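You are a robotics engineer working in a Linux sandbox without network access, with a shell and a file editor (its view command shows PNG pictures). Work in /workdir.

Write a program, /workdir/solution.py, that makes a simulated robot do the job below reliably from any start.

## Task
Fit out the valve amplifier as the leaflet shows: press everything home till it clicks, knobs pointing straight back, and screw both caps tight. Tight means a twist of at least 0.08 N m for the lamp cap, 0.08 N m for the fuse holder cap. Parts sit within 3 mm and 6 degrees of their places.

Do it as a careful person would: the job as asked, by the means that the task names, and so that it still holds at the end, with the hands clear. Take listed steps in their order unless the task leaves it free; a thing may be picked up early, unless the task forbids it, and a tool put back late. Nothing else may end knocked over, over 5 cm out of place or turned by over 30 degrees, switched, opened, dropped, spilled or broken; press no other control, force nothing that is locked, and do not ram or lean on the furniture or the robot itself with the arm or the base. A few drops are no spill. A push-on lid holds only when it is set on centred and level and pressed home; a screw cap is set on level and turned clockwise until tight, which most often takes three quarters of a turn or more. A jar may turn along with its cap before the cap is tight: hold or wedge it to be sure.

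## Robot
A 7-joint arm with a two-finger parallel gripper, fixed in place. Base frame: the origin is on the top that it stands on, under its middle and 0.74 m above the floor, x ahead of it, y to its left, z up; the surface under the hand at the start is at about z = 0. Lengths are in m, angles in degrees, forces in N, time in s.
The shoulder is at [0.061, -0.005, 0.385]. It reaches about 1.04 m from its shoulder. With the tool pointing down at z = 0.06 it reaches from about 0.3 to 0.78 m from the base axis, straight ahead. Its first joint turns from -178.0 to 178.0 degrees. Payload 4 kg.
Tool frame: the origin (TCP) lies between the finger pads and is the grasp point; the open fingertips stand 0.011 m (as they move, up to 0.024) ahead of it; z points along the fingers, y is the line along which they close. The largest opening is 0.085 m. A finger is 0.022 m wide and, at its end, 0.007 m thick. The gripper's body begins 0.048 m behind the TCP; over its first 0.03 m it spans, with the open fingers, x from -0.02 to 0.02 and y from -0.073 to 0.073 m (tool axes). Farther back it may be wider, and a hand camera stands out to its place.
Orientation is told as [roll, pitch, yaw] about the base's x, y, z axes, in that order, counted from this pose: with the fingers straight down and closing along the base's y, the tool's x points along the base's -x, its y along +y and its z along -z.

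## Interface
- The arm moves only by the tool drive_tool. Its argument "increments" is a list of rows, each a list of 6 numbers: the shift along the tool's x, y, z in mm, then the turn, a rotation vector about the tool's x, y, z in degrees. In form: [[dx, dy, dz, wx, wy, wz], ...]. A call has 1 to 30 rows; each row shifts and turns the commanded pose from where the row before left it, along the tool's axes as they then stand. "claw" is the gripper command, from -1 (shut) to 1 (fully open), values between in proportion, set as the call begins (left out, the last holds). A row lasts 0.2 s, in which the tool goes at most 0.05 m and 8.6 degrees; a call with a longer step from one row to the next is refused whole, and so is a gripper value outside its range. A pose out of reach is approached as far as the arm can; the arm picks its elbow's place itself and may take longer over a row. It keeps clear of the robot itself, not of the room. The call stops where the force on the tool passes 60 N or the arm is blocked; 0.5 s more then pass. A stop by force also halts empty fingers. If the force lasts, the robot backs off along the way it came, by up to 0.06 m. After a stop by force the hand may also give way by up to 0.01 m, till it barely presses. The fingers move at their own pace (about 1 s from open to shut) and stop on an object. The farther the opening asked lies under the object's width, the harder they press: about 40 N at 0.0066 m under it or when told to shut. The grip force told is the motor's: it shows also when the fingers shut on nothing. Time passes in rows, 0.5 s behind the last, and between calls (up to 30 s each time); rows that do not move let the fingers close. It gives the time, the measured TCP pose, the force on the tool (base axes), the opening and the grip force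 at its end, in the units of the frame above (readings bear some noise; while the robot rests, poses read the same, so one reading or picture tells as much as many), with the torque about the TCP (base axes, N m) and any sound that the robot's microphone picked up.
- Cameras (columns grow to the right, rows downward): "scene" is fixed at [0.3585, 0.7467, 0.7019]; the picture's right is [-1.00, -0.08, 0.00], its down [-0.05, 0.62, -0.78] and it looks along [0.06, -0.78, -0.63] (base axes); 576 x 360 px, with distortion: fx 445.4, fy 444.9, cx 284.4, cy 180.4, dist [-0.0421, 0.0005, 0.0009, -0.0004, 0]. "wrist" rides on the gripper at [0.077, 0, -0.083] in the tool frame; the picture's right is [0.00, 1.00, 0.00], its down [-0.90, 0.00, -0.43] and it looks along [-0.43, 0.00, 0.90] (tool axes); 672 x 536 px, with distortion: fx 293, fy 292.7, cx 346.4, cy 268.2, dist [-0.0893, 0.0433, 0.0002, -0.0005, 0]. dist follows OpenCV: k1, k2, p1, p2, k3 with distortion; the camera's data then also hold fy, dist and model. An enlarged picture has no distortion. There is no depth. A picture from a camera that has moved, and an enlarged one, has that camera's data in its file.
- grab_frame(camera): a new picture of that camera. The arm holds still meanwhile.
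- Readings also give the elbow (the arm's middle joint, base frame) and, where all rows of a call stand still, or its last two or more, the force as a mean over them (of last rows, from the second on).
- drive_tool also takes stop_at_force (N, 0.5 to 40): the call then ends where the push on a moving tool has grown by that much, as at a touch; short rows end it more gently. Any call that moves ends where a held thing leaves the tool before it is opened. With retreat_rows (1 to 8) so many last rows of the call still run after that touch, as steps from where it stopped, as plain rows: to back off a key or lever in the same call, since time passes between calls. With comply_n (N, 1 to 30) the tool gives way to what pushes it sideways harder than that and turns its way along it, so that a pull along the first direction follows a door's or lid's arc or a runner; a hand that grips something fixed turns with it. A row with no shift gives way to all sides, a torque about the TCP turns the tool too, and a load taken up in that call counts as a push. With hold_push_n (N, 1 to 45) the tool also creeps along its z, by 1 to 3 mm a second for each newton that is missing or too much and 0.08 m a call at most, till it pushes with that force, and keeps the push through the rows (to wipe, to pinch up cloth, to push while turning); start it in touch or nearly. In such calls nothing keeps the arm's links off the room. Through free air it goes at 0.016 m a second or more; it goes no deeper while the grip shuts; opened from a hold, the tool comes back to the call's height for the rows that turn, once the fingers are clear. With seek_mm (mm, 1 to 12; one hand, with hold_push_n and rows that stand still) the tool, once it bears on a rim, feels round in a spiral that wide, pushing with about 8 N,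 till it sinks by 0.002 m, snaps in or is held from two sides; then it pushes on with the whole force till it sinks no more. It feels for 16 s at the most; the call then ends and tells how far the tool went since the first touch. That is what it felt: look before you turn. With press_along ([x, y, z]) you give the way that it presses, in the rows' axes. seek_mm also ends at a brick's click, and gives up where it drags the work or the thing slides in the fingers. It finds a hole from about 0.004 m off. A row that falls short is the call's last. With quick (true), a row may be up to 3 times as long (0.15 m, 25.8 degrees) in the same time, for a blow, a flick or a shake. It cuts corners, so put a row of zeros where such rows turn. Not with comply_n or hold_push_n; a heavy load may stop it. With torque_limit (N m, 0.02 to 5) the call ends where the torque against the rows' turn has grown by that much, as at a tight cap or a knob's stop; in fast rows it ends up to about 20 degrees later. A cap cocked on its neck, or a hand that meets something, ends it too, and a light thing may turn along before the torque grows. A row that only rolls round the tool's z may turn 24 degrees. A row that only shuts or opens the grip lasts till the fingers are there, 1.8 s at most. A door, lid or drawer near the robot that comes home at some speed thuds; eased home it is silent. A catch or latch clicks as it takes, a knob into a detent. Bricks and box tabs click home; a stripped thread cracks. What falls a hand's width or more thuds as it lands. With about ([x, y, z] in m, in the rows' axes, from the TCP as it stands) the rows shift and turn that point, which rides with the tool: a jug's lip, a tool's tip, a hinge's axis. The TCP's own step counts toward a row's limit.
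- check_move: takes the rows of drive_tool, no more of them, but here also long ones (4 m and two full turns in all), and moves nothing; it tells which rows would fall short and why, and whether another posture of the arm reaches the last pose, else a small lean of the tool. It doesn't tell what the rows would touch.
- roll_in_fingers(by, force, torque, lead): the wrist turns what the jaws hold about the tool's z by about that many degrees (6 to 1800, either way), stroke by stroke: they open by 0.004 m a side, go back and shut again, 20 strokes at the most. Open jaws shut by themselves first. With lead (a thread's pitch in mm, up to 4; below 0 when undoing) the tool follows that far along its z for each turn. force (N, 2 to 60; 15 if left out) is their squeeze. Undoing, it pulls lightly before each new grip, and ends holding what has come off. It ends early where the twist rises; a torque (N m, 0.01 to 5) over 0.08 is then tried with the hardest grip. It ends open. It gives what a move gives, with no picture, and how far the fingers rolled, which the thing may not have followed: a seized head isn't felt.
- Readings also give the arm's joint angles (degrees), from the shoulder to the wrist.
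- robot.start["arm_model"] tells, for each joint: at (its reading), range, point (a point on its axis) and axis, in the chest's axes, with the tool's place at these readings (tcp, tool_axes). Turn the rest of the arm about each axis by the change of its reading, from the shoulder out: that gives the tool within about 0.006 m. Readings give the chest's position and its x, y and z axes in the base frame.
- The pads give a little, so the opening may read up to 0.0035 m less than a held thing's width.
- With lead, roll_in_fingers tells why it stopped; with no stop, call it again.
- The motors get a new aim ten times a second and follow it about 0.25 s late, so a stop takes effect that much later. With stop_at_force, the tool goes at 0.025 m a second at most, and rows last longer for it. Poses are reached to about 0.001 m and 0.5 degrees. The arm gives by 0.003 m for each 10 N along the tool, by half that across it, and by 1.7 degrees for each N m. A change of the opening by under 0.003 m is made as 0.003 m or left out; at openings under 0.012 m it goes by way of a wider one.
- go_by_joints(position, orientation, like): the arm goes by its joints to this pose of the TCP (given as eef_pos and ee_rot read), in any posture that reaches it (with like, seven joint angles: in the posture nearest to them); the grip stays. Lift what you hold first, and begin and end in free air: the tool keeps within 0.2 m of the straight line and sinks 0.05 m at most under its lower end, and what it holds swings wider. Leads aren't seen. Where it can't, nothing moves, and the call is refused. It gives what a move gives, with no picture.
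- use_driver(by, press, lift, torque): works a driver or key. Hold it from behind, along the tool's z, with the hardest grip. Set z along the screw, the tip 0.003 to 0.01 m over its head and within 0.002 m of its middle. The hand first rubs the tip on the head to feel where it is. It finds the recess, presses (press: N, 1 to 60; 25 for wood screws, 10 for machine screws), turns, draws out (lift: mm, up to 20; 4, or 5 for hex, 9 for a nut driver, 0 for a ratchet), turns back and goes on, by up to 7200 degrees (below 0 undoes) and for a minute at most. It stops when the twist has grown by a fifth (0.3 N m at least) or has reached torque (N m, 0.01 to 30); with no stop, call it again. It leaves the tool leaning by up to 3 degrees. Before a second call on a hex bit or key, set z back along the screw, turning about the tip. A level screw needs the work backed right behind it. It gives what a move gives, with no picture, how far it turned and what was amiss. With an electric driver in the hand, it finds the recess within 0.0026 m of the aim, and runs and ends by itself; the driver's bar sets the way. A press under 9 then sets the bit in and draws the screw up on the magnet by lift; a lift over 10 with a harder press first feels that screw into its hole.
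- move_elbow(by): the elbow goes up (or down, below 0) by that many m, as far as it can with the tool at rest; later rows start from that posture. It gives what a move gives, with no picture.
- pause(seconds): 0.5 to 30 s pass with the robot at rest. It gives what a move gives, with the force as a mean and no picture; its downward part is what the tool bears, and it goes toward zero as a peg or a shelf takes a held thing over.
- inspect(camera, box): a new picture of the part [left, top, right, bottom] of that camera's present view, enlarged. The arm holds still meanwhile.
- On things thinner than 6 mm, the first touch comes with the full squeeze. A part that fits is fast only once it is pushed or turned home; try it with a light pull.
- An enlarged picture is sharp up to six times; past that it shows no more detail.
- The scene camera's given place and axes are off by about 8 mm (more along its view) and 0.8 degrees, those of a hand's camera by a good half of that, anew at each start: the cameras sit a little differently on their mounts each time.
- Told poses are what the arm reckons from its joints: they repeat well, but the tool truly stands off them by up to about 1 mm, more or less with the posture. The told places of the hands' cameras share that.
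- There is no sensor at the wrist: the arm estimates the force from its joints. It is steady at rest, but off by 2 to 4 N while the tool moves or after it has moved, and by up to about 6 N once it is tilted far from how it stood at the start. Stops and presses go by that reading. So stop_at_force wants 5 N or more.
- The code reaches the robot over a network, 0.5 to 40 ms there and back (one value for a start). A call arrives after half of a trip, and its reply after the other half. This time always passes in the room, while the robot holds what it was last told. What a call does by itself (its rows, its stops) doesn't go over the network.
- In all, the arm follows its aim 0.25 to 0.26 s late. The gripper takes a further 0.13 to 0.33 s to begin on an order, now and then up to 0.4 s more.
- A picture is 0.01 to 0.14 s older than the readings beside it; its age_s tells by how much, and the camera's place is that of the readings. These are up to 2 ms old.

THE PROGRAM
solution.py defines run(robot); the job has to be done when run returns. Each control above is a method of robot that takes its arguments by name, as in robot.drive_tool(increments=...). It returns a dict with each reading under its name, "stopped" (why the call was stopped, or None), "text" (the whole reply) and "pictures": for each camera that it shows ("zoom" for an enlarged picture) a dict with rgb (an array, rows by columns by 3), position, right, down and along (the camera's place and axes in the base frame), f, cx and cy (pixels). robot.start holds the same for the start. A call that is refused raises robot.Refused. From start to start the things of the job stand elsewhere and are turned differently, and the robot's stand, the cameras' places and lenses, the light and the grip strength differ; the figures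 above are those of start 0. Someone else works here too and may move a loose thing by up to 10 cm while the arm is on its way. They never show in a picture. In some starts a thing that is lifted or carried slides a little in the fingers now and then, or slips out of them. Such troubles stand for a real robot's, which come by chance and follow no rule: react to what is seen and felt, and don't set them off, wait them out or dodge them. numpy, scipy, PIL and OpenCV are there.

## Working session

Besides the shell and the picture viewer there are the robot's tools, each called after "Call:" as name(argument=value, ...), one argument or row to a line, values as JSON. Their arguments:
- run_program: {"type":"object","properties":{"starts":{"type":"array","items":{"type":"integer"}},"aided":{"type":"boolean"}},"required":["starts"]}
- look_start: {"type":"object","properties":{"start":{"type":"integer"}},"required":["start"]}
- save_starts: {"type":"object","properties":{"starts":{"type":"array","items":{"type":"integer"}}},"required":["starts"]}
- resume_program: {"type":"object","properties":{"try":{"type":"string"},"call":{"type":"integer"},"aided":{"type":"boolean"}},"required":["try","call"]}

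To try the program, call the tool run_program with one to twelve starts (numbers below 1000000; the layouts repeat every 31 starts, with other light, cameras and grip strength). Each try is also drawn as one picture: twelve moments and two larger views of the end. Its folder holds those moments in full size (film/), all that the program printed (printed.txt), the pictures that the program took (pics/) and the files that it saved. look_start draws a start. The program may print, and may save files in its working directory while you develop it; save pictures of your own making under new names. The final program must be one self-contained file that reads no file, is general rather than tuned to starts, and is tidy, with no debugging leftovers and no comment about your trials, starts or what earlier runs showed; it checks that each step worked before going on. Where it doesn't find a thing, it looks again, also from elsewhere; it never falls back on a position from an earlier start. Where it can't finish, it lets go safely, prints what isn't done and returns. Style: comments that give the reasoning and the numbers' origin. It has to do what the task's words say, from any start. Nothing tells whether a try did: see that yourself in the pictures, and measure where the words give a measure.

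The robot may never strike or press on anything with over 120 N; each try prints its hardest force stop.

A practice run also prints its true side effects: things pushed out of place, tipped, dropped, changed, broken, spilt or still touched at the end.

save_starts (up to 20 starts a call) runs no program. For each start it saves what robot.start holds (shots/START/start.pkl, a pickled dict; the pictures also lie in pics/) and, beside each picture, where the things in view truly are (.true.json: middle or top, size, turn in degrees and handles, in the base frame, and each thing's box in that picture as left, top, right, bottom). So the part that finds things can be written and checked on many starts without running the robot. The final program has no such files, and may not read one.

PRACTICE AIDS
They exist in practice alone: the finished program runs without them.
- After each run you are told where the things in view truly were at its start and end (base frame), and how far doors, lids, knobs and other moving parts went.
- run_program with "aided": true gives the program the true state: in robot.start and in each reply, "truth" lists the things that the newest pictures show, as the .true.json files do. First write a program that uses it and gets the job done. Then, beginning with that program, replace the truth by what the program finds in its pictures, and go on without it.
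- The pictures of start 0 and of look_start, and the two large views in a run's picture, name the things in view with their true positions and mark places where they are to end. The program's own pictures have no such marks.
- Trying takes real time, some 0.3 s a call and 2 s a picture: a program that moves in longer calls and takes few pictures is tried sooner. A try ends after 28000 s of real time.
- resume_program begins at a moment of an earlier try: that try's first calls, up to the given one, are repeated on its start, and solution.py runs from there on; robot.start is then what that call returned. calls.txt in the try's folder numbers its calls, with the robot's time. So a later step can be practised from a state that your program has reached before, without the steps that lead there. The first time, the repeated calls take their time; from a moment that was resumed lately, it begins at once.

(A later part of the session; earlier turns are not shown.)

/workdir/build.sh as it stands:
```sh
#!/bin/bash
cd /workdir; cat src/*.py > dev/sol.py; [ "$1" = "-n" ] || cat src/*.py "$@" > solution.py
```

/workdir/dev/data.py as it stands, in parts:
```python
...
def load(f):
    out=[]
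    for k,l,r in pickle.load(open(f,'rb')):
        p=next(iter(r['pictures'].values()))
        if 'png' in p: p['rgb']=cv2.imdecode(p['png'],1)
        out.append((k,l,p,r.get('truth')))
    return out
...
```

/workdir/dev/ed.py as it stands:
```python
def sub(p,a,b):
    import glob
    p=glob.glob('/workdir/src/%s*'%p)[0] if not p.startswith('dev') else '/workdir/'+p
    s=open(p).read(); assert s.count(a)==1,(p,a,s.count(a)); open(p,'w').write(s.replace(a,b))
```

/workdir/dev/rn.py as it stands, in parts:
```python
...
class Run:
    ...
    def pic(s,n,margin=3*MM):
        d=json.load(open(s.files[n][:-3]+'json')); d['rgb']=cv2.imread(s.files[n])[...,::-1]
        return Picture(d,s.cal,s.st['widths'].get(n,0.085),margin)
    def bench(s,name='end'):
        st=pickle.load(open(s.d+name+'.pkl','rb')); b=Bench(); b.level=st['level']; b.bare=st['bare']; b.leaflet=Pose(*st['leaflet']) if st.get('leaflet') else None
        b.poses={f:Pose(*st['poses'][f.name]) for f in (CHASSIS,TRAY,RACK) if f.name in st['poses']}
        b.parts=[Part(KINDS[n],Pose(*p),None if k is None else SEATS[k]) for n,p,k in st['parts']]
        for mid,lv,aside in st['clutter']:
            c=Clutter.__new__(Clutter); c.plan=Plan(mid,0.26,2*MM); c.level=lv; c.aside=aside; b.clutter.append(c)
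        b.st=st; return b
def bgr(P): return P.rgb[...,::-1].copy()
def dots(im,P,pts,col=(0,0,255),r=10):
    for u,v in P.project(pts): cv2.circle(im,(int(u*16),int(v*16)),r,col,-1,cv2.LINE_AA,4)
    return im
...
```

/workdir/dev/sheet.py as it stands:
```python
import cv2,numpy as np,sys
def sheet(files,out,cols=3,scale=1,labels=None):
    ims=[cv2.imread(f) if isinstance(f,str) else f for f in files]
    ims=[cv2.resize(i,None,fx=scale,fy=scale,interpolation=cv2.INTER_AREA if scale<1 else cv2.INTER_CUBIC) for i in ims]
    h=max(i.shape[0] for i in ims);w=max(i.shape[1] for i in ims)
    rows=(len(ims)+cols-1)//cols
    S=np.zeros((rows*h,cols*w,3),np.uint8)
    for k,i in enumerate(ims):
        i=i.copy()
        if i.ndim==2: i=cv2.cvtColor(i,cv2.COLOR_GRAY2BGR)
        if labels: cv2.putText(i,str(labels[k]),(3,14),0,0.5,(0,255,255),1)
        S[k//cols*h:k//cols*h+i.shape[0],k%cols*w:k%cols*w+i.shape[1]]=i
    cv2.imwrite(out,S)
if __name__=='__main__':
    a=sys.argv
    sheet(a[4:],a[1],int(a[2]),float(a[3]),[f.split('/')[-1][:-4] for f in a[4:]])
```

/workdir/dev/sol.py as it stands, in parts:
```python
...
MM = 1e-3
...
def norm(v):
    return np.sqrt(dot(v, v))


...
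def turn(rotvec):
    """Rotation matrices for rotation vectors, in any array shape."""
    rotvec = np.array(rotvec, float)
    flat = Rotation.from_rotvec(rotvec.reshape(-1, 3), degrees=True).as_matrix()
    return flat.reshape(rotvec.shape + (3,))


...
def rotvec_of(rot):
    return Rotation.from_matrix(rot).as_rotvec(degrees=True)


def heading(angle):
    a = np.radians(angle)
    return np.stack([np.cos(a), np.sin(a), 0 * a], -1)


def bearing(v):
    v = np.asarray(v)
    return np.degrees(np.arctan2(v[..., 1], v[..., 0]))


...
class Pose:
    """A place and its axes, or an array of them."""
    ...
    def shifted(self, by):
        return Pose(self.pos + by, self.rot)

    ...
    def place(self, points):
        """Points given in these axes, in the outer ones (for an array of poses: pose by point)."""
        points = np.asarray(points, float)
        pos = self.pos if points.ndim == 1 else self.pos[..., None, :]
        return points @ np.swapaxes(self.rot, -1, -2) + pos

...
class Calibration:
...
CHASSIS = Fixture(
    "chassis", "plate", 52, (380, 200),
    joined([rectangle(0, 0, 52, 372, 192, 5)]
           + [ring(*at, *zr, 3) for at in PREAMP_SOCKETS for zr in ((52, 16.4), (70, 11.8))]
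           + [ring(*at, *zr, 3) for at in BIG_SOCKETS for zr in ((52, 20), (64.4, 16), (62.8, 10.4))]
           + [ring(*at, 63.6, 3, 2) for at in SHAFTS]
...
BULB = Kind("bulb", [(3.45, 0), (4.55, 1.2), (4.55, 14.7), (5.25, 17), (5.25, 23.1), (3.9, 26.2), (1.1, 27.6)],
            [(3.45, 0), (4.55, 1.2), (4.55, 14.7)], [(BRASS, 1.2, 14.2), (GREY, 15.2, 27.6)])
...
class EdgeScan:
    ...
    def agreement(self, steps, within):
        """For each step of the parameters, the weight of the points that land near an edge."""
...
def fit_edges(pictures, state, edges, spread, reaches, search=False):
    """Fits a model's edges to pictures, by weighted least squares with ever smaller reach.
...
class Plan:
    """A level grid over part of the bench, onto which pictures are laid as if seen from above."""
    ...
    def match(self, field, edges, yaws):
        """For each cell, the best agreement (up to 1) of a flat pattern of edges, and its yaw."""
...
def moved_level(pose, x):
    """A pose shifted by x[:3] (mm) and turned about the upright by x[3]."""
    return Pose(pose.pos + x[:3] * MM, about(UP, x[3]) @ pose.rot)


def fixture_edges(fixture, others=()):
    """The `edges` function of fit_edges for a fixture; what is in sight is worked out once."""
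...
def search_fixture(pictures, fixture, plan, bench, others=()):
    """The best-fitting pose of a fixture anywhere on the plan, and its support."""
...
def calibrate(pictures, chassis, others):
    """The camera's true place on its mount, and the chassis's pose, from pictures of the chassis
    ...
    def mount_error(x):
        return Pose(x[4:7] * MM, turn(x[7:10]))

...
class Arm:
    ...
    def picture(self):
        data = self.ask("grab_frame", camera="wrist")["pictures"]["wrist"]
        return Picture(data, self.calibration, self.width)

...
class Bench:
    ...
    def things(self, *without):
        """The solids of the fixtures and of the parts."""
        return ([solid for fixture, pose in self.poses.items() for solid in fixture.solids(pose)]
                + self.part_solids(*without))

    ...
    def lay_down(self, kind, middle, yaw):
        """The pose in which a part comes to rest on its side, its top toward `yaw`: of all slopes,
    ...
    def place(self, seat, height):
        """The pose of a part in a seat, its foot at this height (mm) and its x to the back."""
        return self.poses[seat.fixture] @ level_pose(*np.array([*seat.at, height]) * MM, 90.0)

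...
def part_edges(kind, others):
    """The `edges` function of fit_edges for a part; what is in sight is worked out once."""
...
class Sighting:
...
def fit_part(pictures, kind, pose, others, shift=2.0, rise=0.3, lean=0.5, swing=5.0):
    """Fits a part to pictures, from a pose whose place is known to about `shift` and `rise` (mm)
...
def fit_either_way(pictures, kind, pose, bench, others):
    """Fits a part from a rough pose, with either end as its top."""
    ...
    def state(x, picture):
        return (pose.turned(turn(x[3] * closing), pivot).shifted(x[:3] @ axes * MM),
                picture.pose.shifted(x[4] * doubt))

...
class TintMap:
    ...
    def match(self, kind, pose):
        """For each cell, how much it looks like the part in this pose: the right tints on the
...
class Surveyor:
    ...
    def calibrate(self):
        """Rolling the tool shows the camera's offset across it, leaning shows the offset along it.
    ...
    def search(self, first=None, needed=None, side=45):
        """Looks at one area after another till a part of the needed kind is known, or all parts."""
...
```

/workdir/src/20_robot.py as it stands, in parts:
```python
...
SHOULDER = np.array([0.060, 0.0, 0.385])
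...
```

```bash
cd /workdir; echo ---28; cut -c1-150 runs/023_start28/ev.txt | grep -A42 "seat 7"
```

```text
---28
480 t682 == seat 7 bulb
497 t700 study (269.4 522.0) missing {'bulb': 1}
508 t721 examine bulb (277 460 34) up0 25/26 NO 
528 t754 study (278.6 -113.7) missing {'bulb': 1}
538 t774 examine bulb (294 -229 6) LY-180/88 42/46 NO 
548 t785 examine bulb (332 52 128) up1 30/26 NO 
565 t799 study (279.7 210.5) missing {'bulb': 1}
575 t817 examine bulb (309 435 34) up0 21/21 NO 
586 t837 examine bulb (338 121 128) up1 18/27 NO 
603 t860 study (28.7 -39.2) missing {'bulb': 1}
620 t886 examine bulb (-104 -18 14) up1 17/58 NO 
630 t902 examine bulb (203 3 14) up0 7/0 NO 
648 t918 study (29.6 460.8) missing {'bulb': 1}
669 t951 study (528.6 -90.2) missing {'bulb': 1}
678 t966 examine bulb (294 -229 6) LY180/88 42/45 NO 
698 t992 study (529.7 509.8) missing {'bulb': 1}
709 t1009 examine bulb (675 648 14) up0 32/58 NO 
727 t1030 study (278.1 -339.7) missing {'bulb': 1}
737 t1045 examine bulb (293 -229 5) LY180/88 42/44 NO 
752 t1066 study (280.2 760.3) missing {'bulb': 1}
768 t1083 study (269.5 521.9) missing {'bulb': 1}
782 t1106 examine bulb (195 776 14) up0 35/48 NO 
801 t1129 study (278.8 -114.1) missing {'bulb': 1}
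810 t1144 examine bulb (293 -229 6) LY180/88 41/44 NO 
821 t1162 examine bulb (533 2 14) up0 13/47 NO 
833 t1184 examine bulb (504 4 14) up0 20/31 NO 
850 t1204 study (279.1 210.3) missing {'bulb': 1}
860 t1222 examine bulb (332 117 128) up1 27/24 NO 
869 t1237 examine bulb (275 339 66) up0 25/8 NO 
882 t1256 study (28.5 -39.0) missing {'bulb': 1}
892 t1273 examine bulb (200 -9 14) up0 14/0 NO 
908 t1297 examine bulb (-105 -25 14) up1 22/53 NO 
926 t1320 study (30.0 461.0) missing {'bulb': 1}
946 t1345 study (528.4 -90.4) missing {'bulb': 1}
956 t1361 examine bulb (293 -229 5) LY179/88 38/45 NO 
973 t1383 examine bulb (557 2 14) up0 19/48 NO 
991 t1402 study (530.1 509.6) missing {'bulb': 1}
1010 t1433 examine bulb (511 418 14) up0 17/49 NO 
1028 t1453 study (277.7 -339.7) missing {'bulb': 1}
1038 t1467 examine bulb (293 -229 5) LY180/88 41/45 NO 
1053 t1489 study (280.8 760.3) missing {'bulb': 1}
1070 t1507 study (269.6 521.9) missing {'bulb': 1}
1081 t1526 examine bulb (524 648 14) up0 23/61 NO 
```

```bash
cd /workdir; grep -c . runs/023_start7/log.txt; grep grab runs/023_start7/log.txt | head -8 | tr '\n' ' '; python3 dev/rn.py 3 0.7 23:7 4 7 11 14 17 24; echo; for s in 2 8; do echo --- $s; cut -c1-150 runs/023_start$s/ev.txt | grep -A45 "seat 13"; done
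```

```text
107
3 grab_frame 6 grab_frame 10 grab_frame 14 grab_frame 17 grab_frame 20 grab_frame 24 grab_frame 27 grab_frame 
--- 2
757 t1208 == seat 13 shield
757 t1208 PLAN shield (340 -116 38) up0 c0.2 a0 h24 tilt0 -> seat cpu0
761 t1213  glance shield 78/63 d (-0.4 -0.2 -0.1) a0.2 z7.1  T(-0.3 1.2 -0.9)/0 
765 t1219  grip w28.8/29.0 f40 off (-0.0 -0.2 -0.2)
769 t1226  held 82/44 d (-0.7 -0.1 -0.3) a0.1  TAKEN T(-1.5 0.2 -1.2)/0
770 t1226  refit s0.71 (0.4 0.0 0.0) 0.09
776 t1236  inserted foot (-0.2 -0.4 51.1) clicks 1
778 t1239 == seat 14 shield
778 t1239 PLAN shield (335 -181 38) up0 c0.2 a0 h24 tilt0 -> seat cpu0
782 t1246  glance shield 82/63 d (-0.5 0.0 -0.1) a0.2 z7.2  T(-0.9 0.4 -0.8)/0 
786 t1252  grip w27.6/29.0 f40 off (-0.2 0.4 -0.3)
790 t1259  held 80/52 d (-0.3 -0.0 -0.7) a0.1  TAKEN T(-1.6 0.2 -1.4)/1
791 t1259  refit s0.69 (-0.2 -0.4 0.0) -0.04
797 t1268  inserted foot (-0.2 -0.9 52.7) clicks 0
800 t1272  glance shield 42/74 d (0.0 -0.4 0.4) a2.0 z61.6  T(-0.7 1.3 7.6)/0 FAIL
809 t1284  glance3 shield 34/57 d (0.1 -0.1 1.3) a0.5 z61.6  T(-0.7 1.3 7.6)/0 FAIL
809 t1284 TROUBLE the shield is not where it should be
826 t1303 study (267.3 305.3) missing {'shield': 1}
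835 t1318 examine shield (359 226 138) up1 20/42 NO 
847 t1338 examine shield (345 202 121) LY-85/83 22/80 NO 
865 t1368 examine shield (499 377 13) LY23/88 14/82 NO 
865 t1368 PLAN shield (350 -20 22) LY172/90 c4.9 a105 h24 tilt15 -> lay cpu2
869 t1378  glance shield 20/0 d (-2.7 1.4 0.0) a7.6 z21.9  T(-3.9 -28.1 8.1)/90 FAIL
883 t1408  glance3 shield 18/9 d (0.6 8.2 0.4) a3.6 z21.9  T(-3.9 -28.1 8.1)/90 FAIL
883 t1408 TROUBLE the shield is not where it should be
901 t1426 study (350.1 -20.1) missing {'shield': 2}
916 t1446 examine shield (353 8 14) LY-179/90 66/82 ok T(-0.8 0.3 0.1)/90
926 t1463 examine shield (353 57 127) LY-1/87 22/63 NO 
935 t1474 examine shield (360 161 82) up0 17/45 NO 
945 t1489 examine shield (342 174 122) LY162/91 16/45 NO 
945 t1489 PLAN shield (353 8 14) LY-179/90 c6.9 END a90 h31 tilt15 -> lay cpu2
951 t1505  glance shield 54/67 d (-0.1 0.0 -0.1) a0.2 z14.1  T(-0.8 0.4 0.1)/90 
954 t1509  sound dz0.0 tool-0.2
955 t1511  grip w61.6/62.0 f40 off (0.5 0.3 0.1)
964 t1527  glance shield 65/79 d (-3.1 -1.9 -0.3) a0.5 z14.3  T(0.0 0.9 0.6)/90 
964 t1527 PLAN shield (447 -92 14) LY-60/90 c1.8 a37 h28 tilt53 -> seat cpu0
968 t1535  glance shield 54/83 d (-1.0 0.2 -0.0) a0.1 z14.3  T(-1.0 1.2 0.5)/90 
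971 t1539  sound dz0.0 tool0.1
972 t1540  grip w28.3/29.0 f40 off (-0.0 -0.1 -0.3)
976 t1550  held 90/88 d (-1.3 0.3 0.8) a0.3  TAKEN T(-1.2 1.3 -0.4)/0
977 t1550  refit s0.58 (-0.8 0.4 0.0) 0.10
983 t1571  held 91/92 d (0.3 -0.0 -0.5) a2.6  TAKEN T(-1.7 0.9 -1.6)/1
989 t1592  held 91/92 d (-0.3 -0.1 0.4) a0.2  TAKEN T(-1.9 0.7 -0.9)/1
995 t1613  held 89/88 d (-0.4 -0.1 0.1) a0.0  TAKEN T(-2.5 0.8 -0.7)/2
995 t1613 TROUBLE the shield does not go in
998 t1616  held 88/91 d (-0.3 -0.1 -1.0) a0.3  TAKEN T(-2.3 1.0 -1.0)/1
--- 8
586 t945 == seat 13 shield
586 t945 PLAN shield (347 -114 38) up0 c0.2 a0 h24 tilt0 -> seat cpu0
590 t950  glance shield 82/63 d (-0.9 0.3 -0.1) a0.1 z7.6  T(-1.7 0.4 -0.4)/0 
594 t956  grip w28.8/29.0 f41 off (0.1 0.0 0.1)
598 t963  held 91/54 d (0.1 -0.9 -0.5) a0.2  TAKEN T(-0.7 -0.4 -1.1)/0
599 t963  refit s0.73 (-0.1 -0.3 0.0) 0.01
605 t972  inserted foot (0.0 -0.5 51.4) clicks 1
607 t976 == seat 14 shield
607 t976 PLAN shield (409 -198 14) LY-92/90 c3.5 a45 h12 tilt45 -> seat cpu1
611 t985  glance shield 74/83 d (0.2 -0.3 -0.1) a0.1 z13.8  T(-1.0 -0.2 -0.0)/90 
614 t988  sound dz0.0 tool0.5
615 t990  grip w27.9/29.0 f41 off (0.2 -0.1 -0.6)
620 t1002  held 95/44 d (0.5 -0.1 -0.2) a0.4  TAKEN T(0.3 0.2 0.2)/1
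621 t1002  refit s0.58 (0.7 -0.0 0.1) -0.16
627 t1011  inserted foot (0.2 0.6 54.0) clicks 0
630 t1015  glance shield 49/24 d (0.5 0.2 0.5) a0.1 z62.0  T(0.3 -0.2 8.0)/0 FAIL
640 t1032  glance3 shield 46/60 d (-1.0 0.7 -1.3) a0.2 z62.0  T(0.3 -0.2 8.0)/0 FAIL
640 t1032 TROUBLE the shield is not where it should be
658 t1052 study (295.3 309.8) missing {'shield': 1}
667 t1066 examine shield (372 215 138) LY-11/180 19/57 NO 
678 t1085 examine shield (363 189 122) LY-96/91 39/81 NO 
690 t1109 examine shield (486 303 15) LY89/90 25/75 NO 
690 t1109 PLAN shield (355 -68 22) LY168/90 c4.1 a90 h36 tilt0 -> lay cpu1
695 t1120  glance shield 79/88 d (-1.1 -3.9 -0.1) a0.1 z21.9  T(-1.2 -0.5 0.1)/89 
695 t1120 TROUBLE the shield has shifted
697 t1123 PLAN shield (354 -72 22) LY168/90 c4.1 a90 h36 tilt0 -> lay cpu1
701 t1128  glance shield 80/88 d (0.1 0.2 -0.1) a0.0 z21.9  T(-1.1 -0.3 -0.0)/89 
704 t1132  sound dz0.0 tool0.2
705 t1133  grip w27.6/29.0 f41 off (-1.1 0.0 -0.2)
710 t1143  held 89/54 d (0.6 -1.1 -1.8) a0.8  TAKEN T(-1.2 -0.8 -1.2)/90
715 t1150  glance shield 80/75 d (-0.2 0.4 -0.3) a0.4 z12.8  T(-1.3 -0.4 -1.1)/90 
715 t1150 PLAN shield (449 -89 12) LY-60/90 c2.2 a37 h28 tilt53 -> seat cpu0
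719 t1156  glance shield 86/85 d (0.2 0.6 0.0) a0.2 z12.8  T(-1.1 0.3 -1.2)/90 
722 t1160  sound dz0.0 tool0.7
723 t1162  grip w27.6/29.0 f41 off (0.9 0.6 -0.2)
727 t1172  held 96/92 d (-0.3 -0.6 -0.3) a0.6  TAKEN T(-0.9 0.4 -0.8)/0
728 t1172  refit s0.62 (0.1 -0.0 0.0) 0.03
734 t1193  held 81/91 d (-0.2 0.4 -0.4) a0.1  TAKEN T(-1.7 0.8 -0.6)/0
740 t1214  held 95/93 d (0.0 0.4 0.0) a0.1  TAKEN T(-2.5 -0.1 -0.8)/0
746 t1235  held 95/92 d (-0.1 -0.5 0.2) a0.1  TAKEN T(-1.3 -0.1 -0.8)/0
746 t1235 TROUBLE the shield does not go in
748 t1236  held 96/94 d (0.0 -0.3 0.1) a0.0  TAKEN T(-2.2 0.2 -0.4)/0
749 t1236  refit s0.63 (0.1 -0.1 -0.0) 0.02
755 t1257  held 87/93 d (-0.1 0.4 -0.4) a0.0  TAKEN T(-2.1 -0.0 -0.8)/0
761 t1278  held 95/94 d (-0.2 0.1 0.2) a0.0  TAKEN T(-2.0 0.1 -0.4)/0
767 t1299  held 97/93 d (-0.2 -0.1 -0.1) a0.0  TAKEN T(-2.5 0.7 -0.5)/1
```

View /workdir/view/a.png

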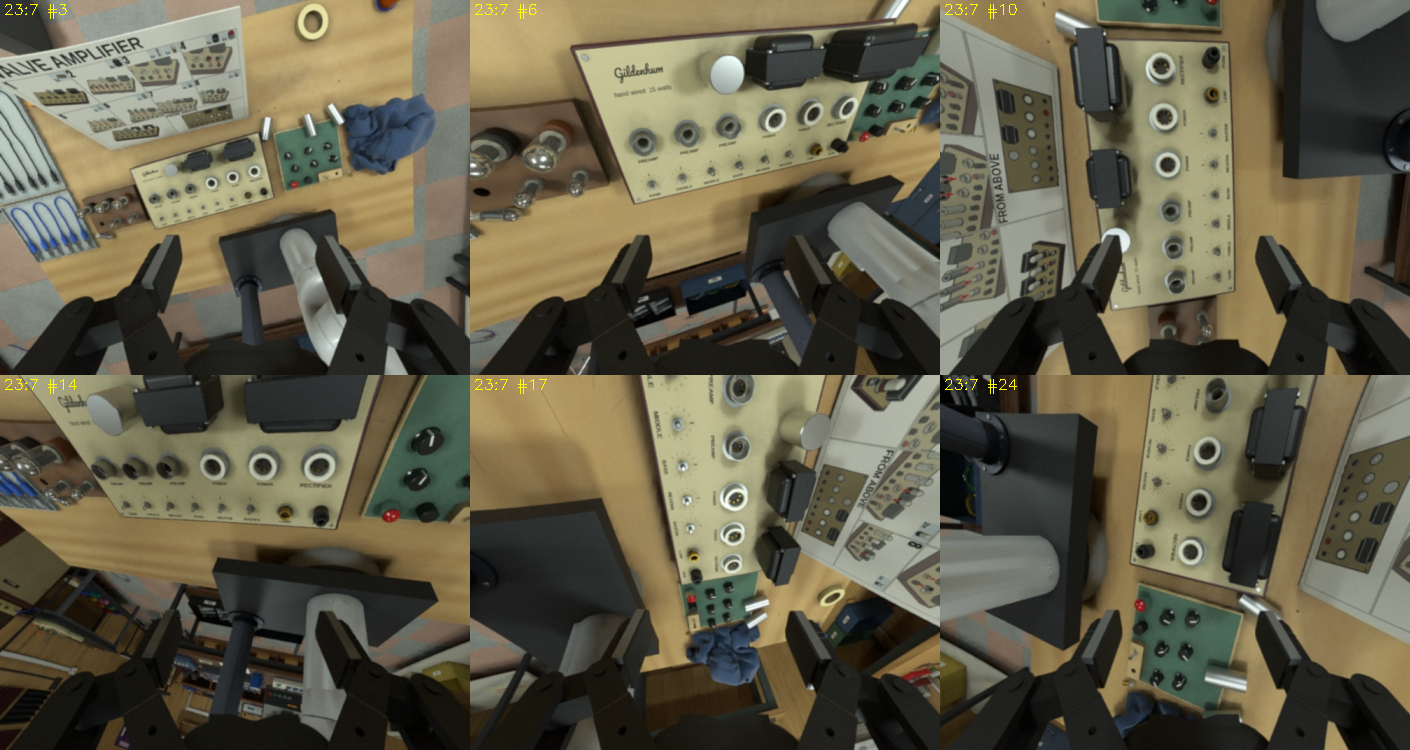

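```bash
cd /workdir/dev; cat > f1.py <<'E'
from rn import *
ims=[]
for r,n,mid,yaw in (('23:28',538,(294,-229,6),180),('23:3',78,(312,-163,12),177)):
    R=Run(r); b=R.bench(); ns=[k for k in sorted(R.files) if n-12<k<=n]; Ps=[R.pic(k) for k in ns]; print(ns)
    pose=b.lay_down(BULB,np.array(mid)*MM,yaw); others=b.things()
    S=fit_either_way(Ps,BULB,pose,b,others); print(S.edges,S.tints,S.part.middle,bearing(S.part.pose.axis))
    for P in Ps[-3:]:
        s=fit_part([P],BULB,S.part.pose,others,shift=2,rise=.3,lean=1,swing=5); print('  ',round(s.edges,2),round(s.tints,2),(s.part.middle*1e3).round(1))
        im=bgr(P); pts,_=part_edges(BULB,others)(P,S.part.pose); ims.append(dots(im,P,S.part.pose.place(pts),(0,0,255),14))
sheet(ims,'/workdir/view/a.png',3,0.7)
E
python3 f1.py
```

```text
[527, 528, 532, 535, 538]
0.4472012405980537 0.6188152786931693 [ 0.29412727 -0.22903932  0.00604865] -178.8365646693602
   0.74 0.83 [ 294.3 -229.     6.1]
   0.13 0.0 [ 293.9 -228.6    6.1]
   0.51 0.72 [ 294.1 -229.5    6. ]
[71, 74, 78]
0.5699824395613359 0.813655855099156 [ 0.31684588 -0.16366018  0.01257324] -178.6497630713258
   0.63 0.83 [ 316.8 -163.7   12.6]
   0.75 0.75 [ 318.  -163.8   12.6]
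   0.62 0.84 [ 316.7 -163.2   12.5]
```

View /workdir/view/a.png

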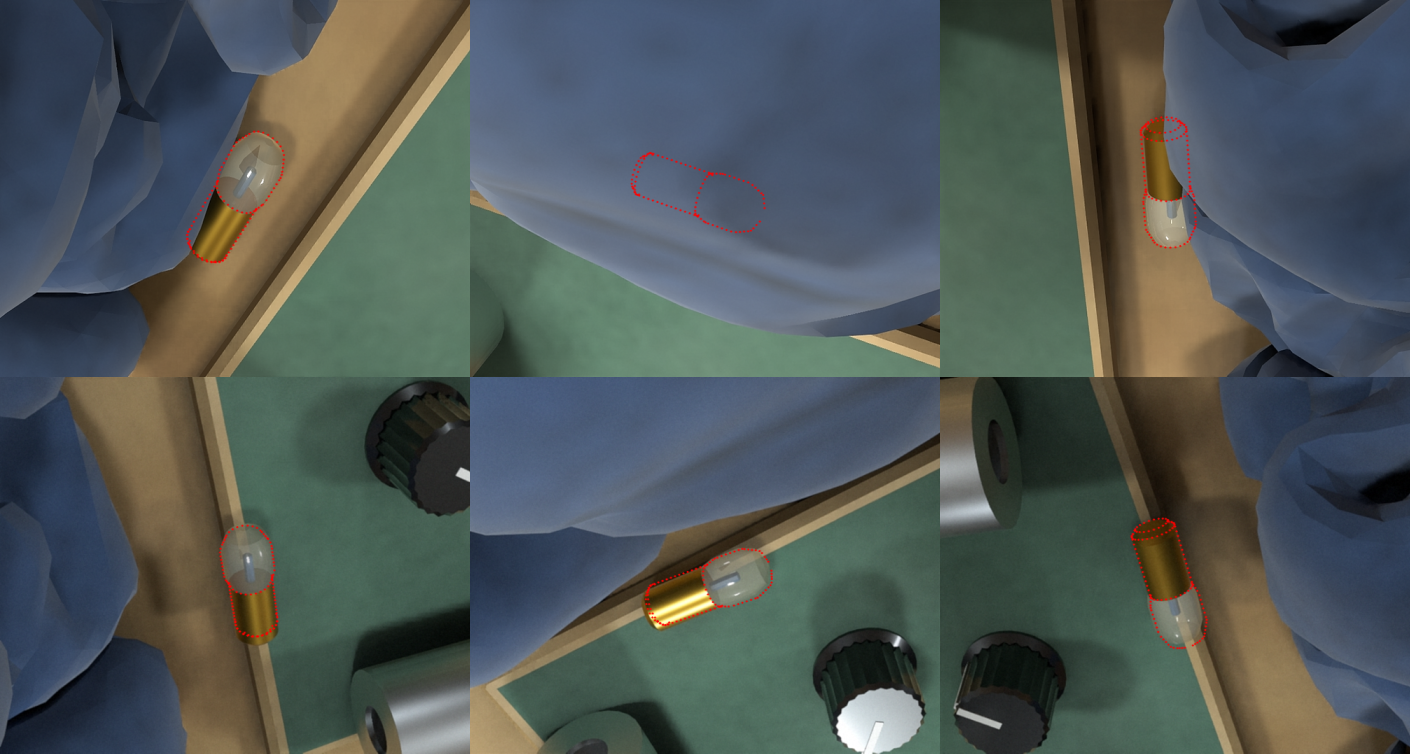

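```bash
cd /workdir/dev; python3 - <<'E'
from ed import sub
sub('40','''    def agreement(self, steps, within):
        """For each step of the parameters, the weight of the points that land near an edge."""
        width = max(within * self.per_mm, 0.8) * 2
''','''    def agreement(self, steps, within):
        """For each step of the parameters, the weight of the points that land near an edge;
        `within` is a share of the reach."""
        width = max(within * self.reach, 0.8) * 2
''')
sub('40','((1, 0.9), (0.35, 0.6), (0.15, 0.4), (0.07, 0.3))','((1, 0.14), (0.35, 0.09), (0.15, 0.06), (0.07, 0.045))')
sub('40','''    def mount_error(x):
        return Pose(x[4:7] * MM, turn(x[7:10]))

    x, support = fit_edges(
        pictures, lambda x, picture: (moved_level(chassis, x), picture.told @ mount_error(x)),
        fixture_edges(CHASSIS, others), [10, 10, 0.1, 2, 5, 5, 5, 0.6, 0.6, 0.6],
        (12, 9, 7, 5, 4, 3, 2, 1.5, 1, 0.7, 0.5, 0.5))
    return mount_error(x), moved_level(chassis, x), support
''','''    def state(x, picture):
        return moved_level(chassis, x), picture.told @ Pose(x[4:7] * MM, turn(x[7:10]))

    # The chassis's shift and turn; the camera's shift and turn, with the told size of its error.
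    spread = np.array([7, 7, 0.1, 1, 4, 4, 4, 0.4, 0.4, 0.4])
    x, edges = np.zeros(10), fixture_edges(CHASSIS, others)
    for share, reaches in ((1, (26, 6)), (0.35, (9, 3)), (1, (3, 2, 1.5, 1, 0.7, 0.5, 0.5))):
        step, support = fit_edges(pictures, lambda step, picture: state(x + step, picture), edges,
                                  share * spread, reaches, search=reaches[0] > 3)
        x = x + step
    return Pose(x[4:7] * MM, turn(x[7:10])), moved_level(chassis, x), support
''')
E
cd ..; ./build.sh -n; cd dev; cat > f2.py <<'E'
from rn import *
import re
rng=np.random.default_rng(0)
for d in sorted(glob.glob('../runs/02[0-9]_*/'))[int(sys.argv[1])::2]:
    r=d[8:11]+':'+re.search(r'start(\d+)',d)[1]
    try: R=Run(r)
    except Exception as e: continue
    m=re.match(r'(\d+) .*s(0\.\d+)',open(d+'ev.txt').readline()); n=int(m[1]); ns=[k for k in sorted(R.files) if k<=n]
    R.cal=Calibration(); Ps=[R.pic(k) for k in ns]
    middle = SHOULDER * [1, 1, 0] + 0.3 * heading(15)
    pose,s0=search_fixture(Ps[:1], CHASSIS, Plan(middle, 0.45, 3 * MM), 0); t=time.time()
    e,p,s=calibrate(Ps[1:],pose,[]); out=[]; t=time.time()-t
    for k in range(3):
        for P in Ps[1:]: P.t0=getattr(P,'t0',P.told)
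        dm=Pose(rng.normal(size=3)*3*MM,turn(rng.normal(size=3)*0.3))
        for P in Ps[1:]: P.told=P.t0@dm
        out.append('%.2f'%calibrate(Ps[1:],pose.shifted(rng.normal(size=3)*[4e-3,4e-3,0]),[])[2])
    print(r,'old',m[2],'s0 %.2f new %.2f'%(s0,s),(e.pos*1e3).round(1),rotvec_of(e.rot).round(2),'moved',((p.pos-pose.pos)*1e3)[:2].round(),'diff %.1f'%(norm(e.pos-R.st['err'][0])*1e3),out,'t%.0f'%t,flush=True)
E
timeout 560 python3 f2.py 0 > /tmp/a.txt 2>&1 & timeout 560 python3 f2.py 1 > /tmp/b.txt 2>&1; wait; cat /tmp/a.txt /tmp/b.txt
```

```text
020:0 old 0.74 s0 0.65 new 0.74 [-3.1  1.9 -4.2] [ 0.53 -0.1  -0.62] moved [-3.  0.] diff 0.1 ['0.74', '0.74', '0.74'] t1
020:28 old 0.81 s0 0.60 new 0.81 [-2.2  0.6 10.1] [-0.15 -0.67  0.02] moved [-4. -6.] diff 0.1 ['0.81', '0.81', '0.81'] t1
021:10 old 0.80 s0 0.66 new 0.80 [ 4.1 -3.9  3.4] [ 0.12 -0.04  0.17] moved [7. 1.] diff 0.0 ['0.80', '0.80', '0.80'] t1
021:17 old 0.77 s0 0.54 new 0.77 [-2.6 -2.3  2.3] [-0.27 -0.02 -0.25] moved [1. 5.] diff 0.0 ['0.77', '0.77', '0.76'] t1
021:25 old 0.72 s0 0.53 new 0.72 [-0.9  3.3 -4.8] [-0.38 -0.09  0.14] moved [-6. -4.] diff 0.0 ['0.73', '0.72', '0.72'] t1
022:0 old 0.72 s0 0.67 new 0.73 [-4.2  0.8 -3.8] [ 0.24  0.06 -0.47] moved [0. 4.] diff 0.2 ['0.73', '0.73', '0.73'] t1
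022:17 old 0.76 s0 0.56 new 0.76 [-2.8 -2.5  2.3] [-0.31  0.02 -0.24] moved [1. 5.] diff 0.0 ['0.76', '0.76', '0.76'] t1
022:22 old 0.78 s0 0.67 new 0.79 [ 0.8 -3.1 -0.6] [0.07 0.96 0.02] moved [ 8. -4.] diff 0.0 ['0.79', '0.79', '0.79'] t1
022:5 old 0.72 s0 0.58 new 0.72 [ 3.2  4.8 -6.3] [ 0.    0.22 -0.04] moved [ 1. -4.] diff 0.0 ['0.72', '0.72', '0.72'] t1
023:11 old 0.43 s0 0.51 new 0.70 [  3.3  -1.8 -11.7] [0.35 0.4  0.42] moved [10.  5.] diff 0.3 ['0.36', '0.69', '0.69'] t1
023:28 old 0.82 s0 0.58 new 0.82 [-2.4  0.9 10.1] [-0.11 -0.52 -0.08] moved [-6.  0.] diff 0.1 ['0.82', '0.82', '0.82'] t1
023:4 old 0.79 s0 0.60 new 0.79 [-1.7 -4.   5.1] [ 0.47  0.18 -0.3 ] moved [ 3. 10.] diff 0.1 ['0.79', '0.79', '0.79'] t1
023:7 old 0.38 s0 0.60 new 0.70 [-5.4 -7.2 -8.5] [ 0.32  0.19 -0.54] moved [11.  3.] diff 12.3 ['0.38', '0.38', '0.70'] t1
020:26 old 0.75 s0 0.67 new 0.75 [-1.4 -4.3 -0.7] [ 0.06  0.55 -0.06] moved [5. 4.] diff 0.0 ['0.76', '0.76', '0.76'] t1
020:5 old 0.72 s0 0.56 new 0.72 [ 3.6  5.1 -6.1] [ 0.05  0.16 -0.11] moved [ 4. -3.] diff 0.0 ['0.72', '0.72', '0.72'] t1
021:13 old 0.79 s0 0.70 new 0.79 [-0.9  0.1 -0.6] [ 0.78 -0.45 -0.04] moved [ 1. 10.] diff 0.0 ['0.79', '0.79', '0.79'] t1
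021:22 old 0.78 s0 0.67 new 0.78 [ 0.5 -3.  -0.5] [ 0.12  1.04 -0.03] moved [ 8. -4.] diff 0.0 ['0.78', '0.78', '0.78'] t1
021:9 old 0.80 s0 0.56 new 0.80 [ 1.6 -1.6  9.7] [-0.02  0.13  0.16] moved [ 4. -2.] diff 0.0 ['0.80', '0.80', '0.80'] t1
022:1 old 0.71 s0 0.60 new 0.71 [ 2.2 -1.9  6.2] [-0.26 -0.27  0.39] moved [ 0. -1.] diff 0.0 ['0.71', '0.71', '0.71'] t1
022:2 old 0.76 s0 0.64 new 0.76 [ 1.  -0.5 -5.3] [-0.35  0.7  -0.29] moved [-4. -7.] diff 0.0 ['0.76', '0.76', '0.76'] t1
022:28 old 0.82 s0 0.57 new 0.82 [-2.3  0.8 10.2] [-0.13 -0.54 -0.1 ] moved [-6.  0.] diff 0.1 ['0.38', '0.82', '0.82'] t1
022:9 old 0.80 s0 0.56 new 0.79 [ 1.5 -1.4  9.8] [0.   0.12 0.15] moved [ 4. -2.] diff 0.0 ['0.79', '0.79', '0.80'] t1
023:2 old 0.76 s0 0.65 new 0.76 [ 1.  -0.6 -5.2] [-0.37  0.65 -0.23] moved [-4. -7.] diff 0.0 ['0.76', '0.76', '0.76'] t1
023:3 old 0.73 s0 0.69 new 0.73 [ 0.5  0.7 -0.2] [0.1  0.03 0.13] moved [1. 0.] diff 0.0 ['0.73', '0.73', '0.73'] t1
023:6 old 0.47 s0 0.65 new 0.37 [-2.8  1.8  5.9] [-0.34 -0.18 -0.47] moved [-5.  3.] diff 8.1 ['0.76', '0.35', '0.76'] t1
023:8 old 0.81 s0 0.65 new 0.81 [ 0.1 -0.6  5.7] [-0.02  0.35  0.03] moved [-1. -4.] diff 0.0 ['0.81', '0.81', '0.81'] t1
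```

```bash
cd /workdir/dev; python3 - <<'E'
from ed import sub
sub('40','''    x, edges = np.zeros(10), fixture_edges(CHASSIS, others)
    for share, reaches in ((1, (26, 6)), (0.35, (9, 3)), (1, (3, 2, 1.5, 1, 0.7, 0.5, 0.5))):
        step, support = fit_edges(pictures, lambda step, picture: state(x + step, picture), edges,
                                  share * spread, reaches, search=reaches[0] > 3)
        x = x + step
    return''','''    edges, fits = fixture_edges(CHASSIS, others), []
    for along in (0, -5, 5, -10, 10, -15, 15):  # the error is largest along the camera's view
        x = along * np.eye(10)[6]
        for share, reaches in ((1, (26, 6)), (0.6, (15, 4)), (0.3, (8, 3)), (1, (3, 2, 1, 0.7, 0.5, 0.5))):
            step, support = fit_edges(pictures, lambda step, picture: state(x + step, picture), edges,
                                      share * spread, reaches, search=reaches[0] > 3)
            x = x + step
        fits.append((support, x))
    support, x = max(fits, key=lambda fit: fit[0])
    return''')
E
cd ..; ./build.sh -n; cd dev; sed -i "s#glob.glob('../runs/02\[0-9\]_\*/')#glob.glob('../runs/023_*/')+glob.glob('../runs/022_start2*/')#" f2.py;  timeout 560 python3 f2.py 0 > /tmp/a.txt 2>&1 & timeout 560 python3 f2.py 1 > /tmp/b.txt 2>&1; wait; cat /tmp/a.txt /tmp/b.txt
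```

```text
022:2 old 0.76 s0 0.64 new 0.76 [ 1.  -0.5 -5.3] [-0.36  0.7  -0.29] moved [-4. -7.] diff 0.1 ['0.76', '0.76', '0.76'] t11
022:28 old 0.82 s0 0.57 new 0.82 [-2.3  0.8 10.1] [-0.13 -0.54 -0.11] moved [-6.  0.] diff 0.1 ['0.82', '0.82', '0.82'] t12
023:2 old 0.76 s0 0.65 new 0.76 [ 1.  -0.6 -5.2] [-0.37  0.65 -0.22] moved [-4. -7.] diff 0.0 ['0.76', '0.76', '0.76'] t11
023:3 old 0.73 s0 0.69 new 0.73 [ 0.5  0.7 -0.2] [0.1  0.03 0.13] moved [1. 0.] diff 0.0 ['0.73', '0.73', '0.73'] t9
023:6 old 0.47 s0 0.65 new 0.76 [ 1.8  6.3 10.6] [-0.22 -0.27 -0.53] moved [-12.  -1.] diff 0.1 ['0.76', '0.76', '0.76'] t9
023:8 old 0.81 s0 0.65 new 0.81 [ 0.1 -0.6  5.6] [-0.02  0.35  0.03] moved [-1. -4.] diff 0.0 ['0.81', '0.81', '0.81'] t4
022:22 old 0.78 s0 0.67 new 0.79 [ 0.8 -3.1 -0.6] [0.07 0.96 0.02] moved [ 8. -4.] diff 0.0 ['0.79', '0.79', '0.79'] t9
023:11 old 0.43 s0 0.51 new 0.70 [  3.3  -1.8 -11.7] [0.35 0.4  0.42] moved [10.  5.] diff 0.4 ['0.70', '0.70', '0.70'] t8
023:28 old 0.82 s0 0.58 new 0.82 [-2.4  0.9 10.1] [-0.11 -0.52 -0.08] moved [-6.  0.] diff 0.1 ['0.82', '0.82', '0.82'] t10
023:4 old 0.79 s0 0.60 new 0.79 [-1.7 -4.   5.1] [ 0.47  0.18 -0.3 ] moved [ 3. 10.] diff 0.1 ['0.79', '0.79', '0.79'] t9
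023:7 old 0.38 s0 0.60 new 0.70 [-5.4 -7.2 -8.5] [ 0.32  0.19 -0.54] moved [11.  3.] diff 12.4 ['0.71', '0.47', '0.70'] t7
```

```bash
cd /workdir; sed -n '/^109 /,/^131 /p' runs/023_start3/log.txt | grep -v "#" | cut -c1-230 | head -24; python3 - <<'E'
import pickle,glob,numpy as np
for s in (0,3,4,7,9,12,14,20):
    st=pickle.load(open('/workdir/shots/%d/start.pkl'%s,'rb')); print(s,st['joint angles'],st['eef_pos'])
E
```

```text
109 inspect
110 drive incre=8 t 164.1 [94.2, 114.4, 360.3] [-11, 27, 26] F [0.8, -0.4, -0.1] Tz 0.06 w 85.1 0 q [33, 1, -27, 123, -4, 85, 150]  
111 go_by_joints REFUSED it found no way there; nothing moved
112 drive incre=1 t 165.8 [94.0, 114.3, 359.9] [-12, 27, 26] F [0.8, -0.1, 0.1] Tz 0.09 w 85.1 0 q [33, 1, -27, 123, -4, 85, 150]  
113 go_by  t 182.2 [-327.5, 103.4, 360.7] [0, 0, -15] F [0.7, -0.9, 0.8] Tz 0.12 w 85.1 0 q [161, 15, -5, 97, 1, 68, -1]  
114 drive incre=20 t 186.8 [-68.2, 35.9, 206.7] [-20, 22, 112] F [-0.4, -0.7, 0.8] Tz 0.0 w 85.1 0 q [151, 25, -11, 134, 2, 51, 132]  
115 pause secon=0.5 t 187.8 [-68.4, 35.9, 206.5] [-20, 22, 112] F [-0.4, -0.7, 0.9] Tz 0.05 w 85.1 0 q [151, 25, -11, 134, 2, 51, 132]  
116 grab_frame
117 inspect
118 drive incre=8 t 192.2 [-68.8, 35.7, 360.7] [-20, 22, 112] F [0.5, -1.0, 1.2] Tz -0.11 w 85.1 0 q [145, 4, -16, 120, -1, 86, 136]  
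119 go_by_joints REFUSED it found no way there; nothing moved
120 drive incre=30 t 198.0 [-123.3, 366.5, 274.8] [-11, 1, -20] F [0.5, -0.7, -0.3] Tz 0.08 w 85.1 0 q [148, 37, 60, 100, -38, 76, 84]  
121 go_by_joints REFUSED it found no way there; nothing moved
122 drive incre=11 t 200.0 [-84.8, 421.1, 259.2] [-9, 0, -39] F [0.5, 0.0, -0.5] Tz 0.04 w 85.1 0 q [146, 53, 80, 96, -54, 87, 84]  
123 go_by_joints REFUSED it found no way there; nothing moved
124 drive incre=6 t 201.8 [-85.6, 420.5, 360.9] [-9, 0, -39] F [0.5, -0.4, 0.0] Tz -0.01 w 85.1 0 q [147, 45, 85, 86, -47, 98, 78]  
125 go_by_joints REFUSED it found no way there; nothing moved
126 drive incre=9 t 202.7 [-79.3, 429.8, 352.9] [-8, 0, -42] F [1.0, -0.3, 0.7] Tz 0.05 w 85.1 0 q [146, 48, 87, 86, -50, 98, 77]  
127 go_by_joints REFUSED it found no way there; nothing moved
128 drive incre=7 t 203.7 [-78.7, 430.1, 351.5] [-8, 0, -41] F [0.5, -0.1, -0.1] Tz 0.07 w 85.1 0 q [146, 48, 86, 86, -50, 98, 77]  
129 go_by_joints REFUSED it found no way there; nothing moved
130 drive incre=7 t 204.7 [-78.3, 431.2, 351.5] [-8, 0, -41] F [0.2, -0.2, 0.3] Tz 0.05 w 85.1 0 q [146, 48, 86, 86, -50, 98, 77]  
131 go_by_joints REFUSED it found no way there; nothing moved
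0 [14.5, 34.6, -24.2, 86.3, 15.2, 62.5, 138.1] [0.4929, 0.2454, 0.2784]
3 [31.1, 22.6, -12.6, 100.1, 5.7, 57.9, 134.3] [0.3819, 0.2736, 0.298]
4 [-38.5, 42.5, -71.0, 93.1, 41.4, 74.8, 140.6] [0.5057, 0.0158, 0.3123]
7 [20.7, 34.9, 44.5, 90.9, -26.3, 65.1, -150.2] [0.5403, -0.0563, 0.2829]
9 [18.0, 33.4, -25.0, 80.2, 14.4, 69.6, 135.6] [0.4858, 0.2761, 0.32]
12 [5.3, 35.4, -33.2, 90.3, 21.4, 60.6, 135.7] [0.4936, 0.2129, 0.2685]
14 [75.1, 22.6, -5.1, 99.2, 2.3, 58.3, 98.9] [0.1417, 0.4198, 0.2988]
20 [74.9, 33.5, -7.6, 82.0, 4.6, 64.7, 96.8] [0.1533, 0.5061, 0.2929]
```

```bash
cd /workdir; python3 - <<'E'
import glob,re,json,numpy as np
Q=[]
for f in glob.glob('runs/02*/log.txt'):
    if '023_start3' in f: continue
    Q+=[eval(m) for m in re.findall(r' q (\[.*?\])',open(f).read())]
Q=np.array(Q); print(len(Q),Q.min(0),Q.max(0)); print(Q[np.argsort(-Q[:,0])[::12][:12]].tolist()); print(Q[np.argsort(Q[:,0])[::12][:5]].tolist())
for s in range(31):
    T=[]
    for f in glob.glob('shots/%d/pics/*.true.json'%s):
        d=json.load(open(f)); T+=d if isinstance(d,list) else d['things']
    b=[(np.degrees(np.arctan2(t['centre'][1],t['centre'][0]-0.06)),t['name']) for t in T if 'centre' in t]
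    c=[t for t in T if t['name']=='amplifier chassis']
    print(s,'%.0f %.0f'%(min(b)[0],max(b)[0]),max(b)[1],c and (c[0]['centre'][:2]),end=' | ')
E
grep -h "REFUSED" runs/02*/log.txt | cut -d' ' -f2- | cut -c1-90 | sort | uniq -c
```

```text
19756 [-173  -12 -130    2 -176 -118 -176] [175 126 115 145 143 118 160]
[[175, -5, 96, 91, -3, 88, 34], [151, 25, -10, 137, 1, 50, 135], [114, 44, 34, 120, 36, 38, -128], [110, 51, 49, 118, -82, 37, -175], [110, 51, 49, 118, -82, 37, -175], [110, 51, 49, 118, -82, 37, -175], [110, 45, 35, 116, -42, 35, -106], [109, 54, 16, 99, 8, 43, -135], [108, 52, 28, 123, 46, 28, -148], [108, 83, 10, 51, 14, 95, -155], [108, 82, 8, 52, 27, 88, -147], [107, 84, 22, 49, -2, 95, -154]]
[[-173, 38, 32, 126, -28, 52, -67], [-165, 35, 42, 133, -35, 48, -46], [-156, 17, 26, 137, -8, 42, -124], [-153, 18, 11, 128, -9, 48, -99], [-151, 15, 12, 132, -9, 47, -86]]
0 -92 29 preamp valve [0.356, -0.034] | 1 -43 77 preamp valve [0.28, 0.21] | 2 -44 76 preamp valve [0.274, 0.21] | 3 -34 75 preamp valve [0.27, 0.267] | 4 -92 27 preamp valve [0.355, -0.035] | 5 -56 70 preamp valve [0.284, 0.126] | 6 -33 76 preamp valve [0.287, 0.262] | 7 -43 78 preamp valve [0.288, 0.216] | 8 -43 76 preamp valve [0.287, 0.215] | 9 -50 76 preamp valve [0.284, 0.147] | 10 -93 26 preamp valve [0.346, -0.035] | 11 -43 80 preamp valve [0.282, 0.212] | 12 -50 78 preamp valve [0.274, 0.158] | 13 -50 73 preamp valve [0.28, 0.16] | 14 -50 76 preamp valve [0.28, 0.16] | 15 -43 73 preamp valve [0.283, 0.224] | 16 -43 72 preamp valve [0.28, 0.21] | 17 -92 29 preamp valve [0.343, -0.056] | 18 -92 26 preamp valve [0.352, -0.043] | 19 -99 30 preamp valve [0.318, -0.02] | 20 -43 77 preamp valve [0.28, 0.21] | 21 -43 73 preamp valve [0.28, 0.21] | 22 -50 76 preamp valve [0.283, 0.174] | 23 -55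 72 preamp valve [0.291, 0.119] | 24 -43 75 preamp valve [0.289, 0.226] | 25 -75 31 preamp valve [0.425, 0.027] | 26 -43 80 preamp valve [0.28, 0.21] | 27 -75 32 preamp valve [0.417, 0.021] | 28 -43 73 preamp valve [0.28, 0.21] | 29 -43 73 preamp valve [0.28, 0.21] | 30 -75 32 preamp valve [0.408, 0.011] |     182 go_by_joints REFUSED it found no way there; nothing moved
```

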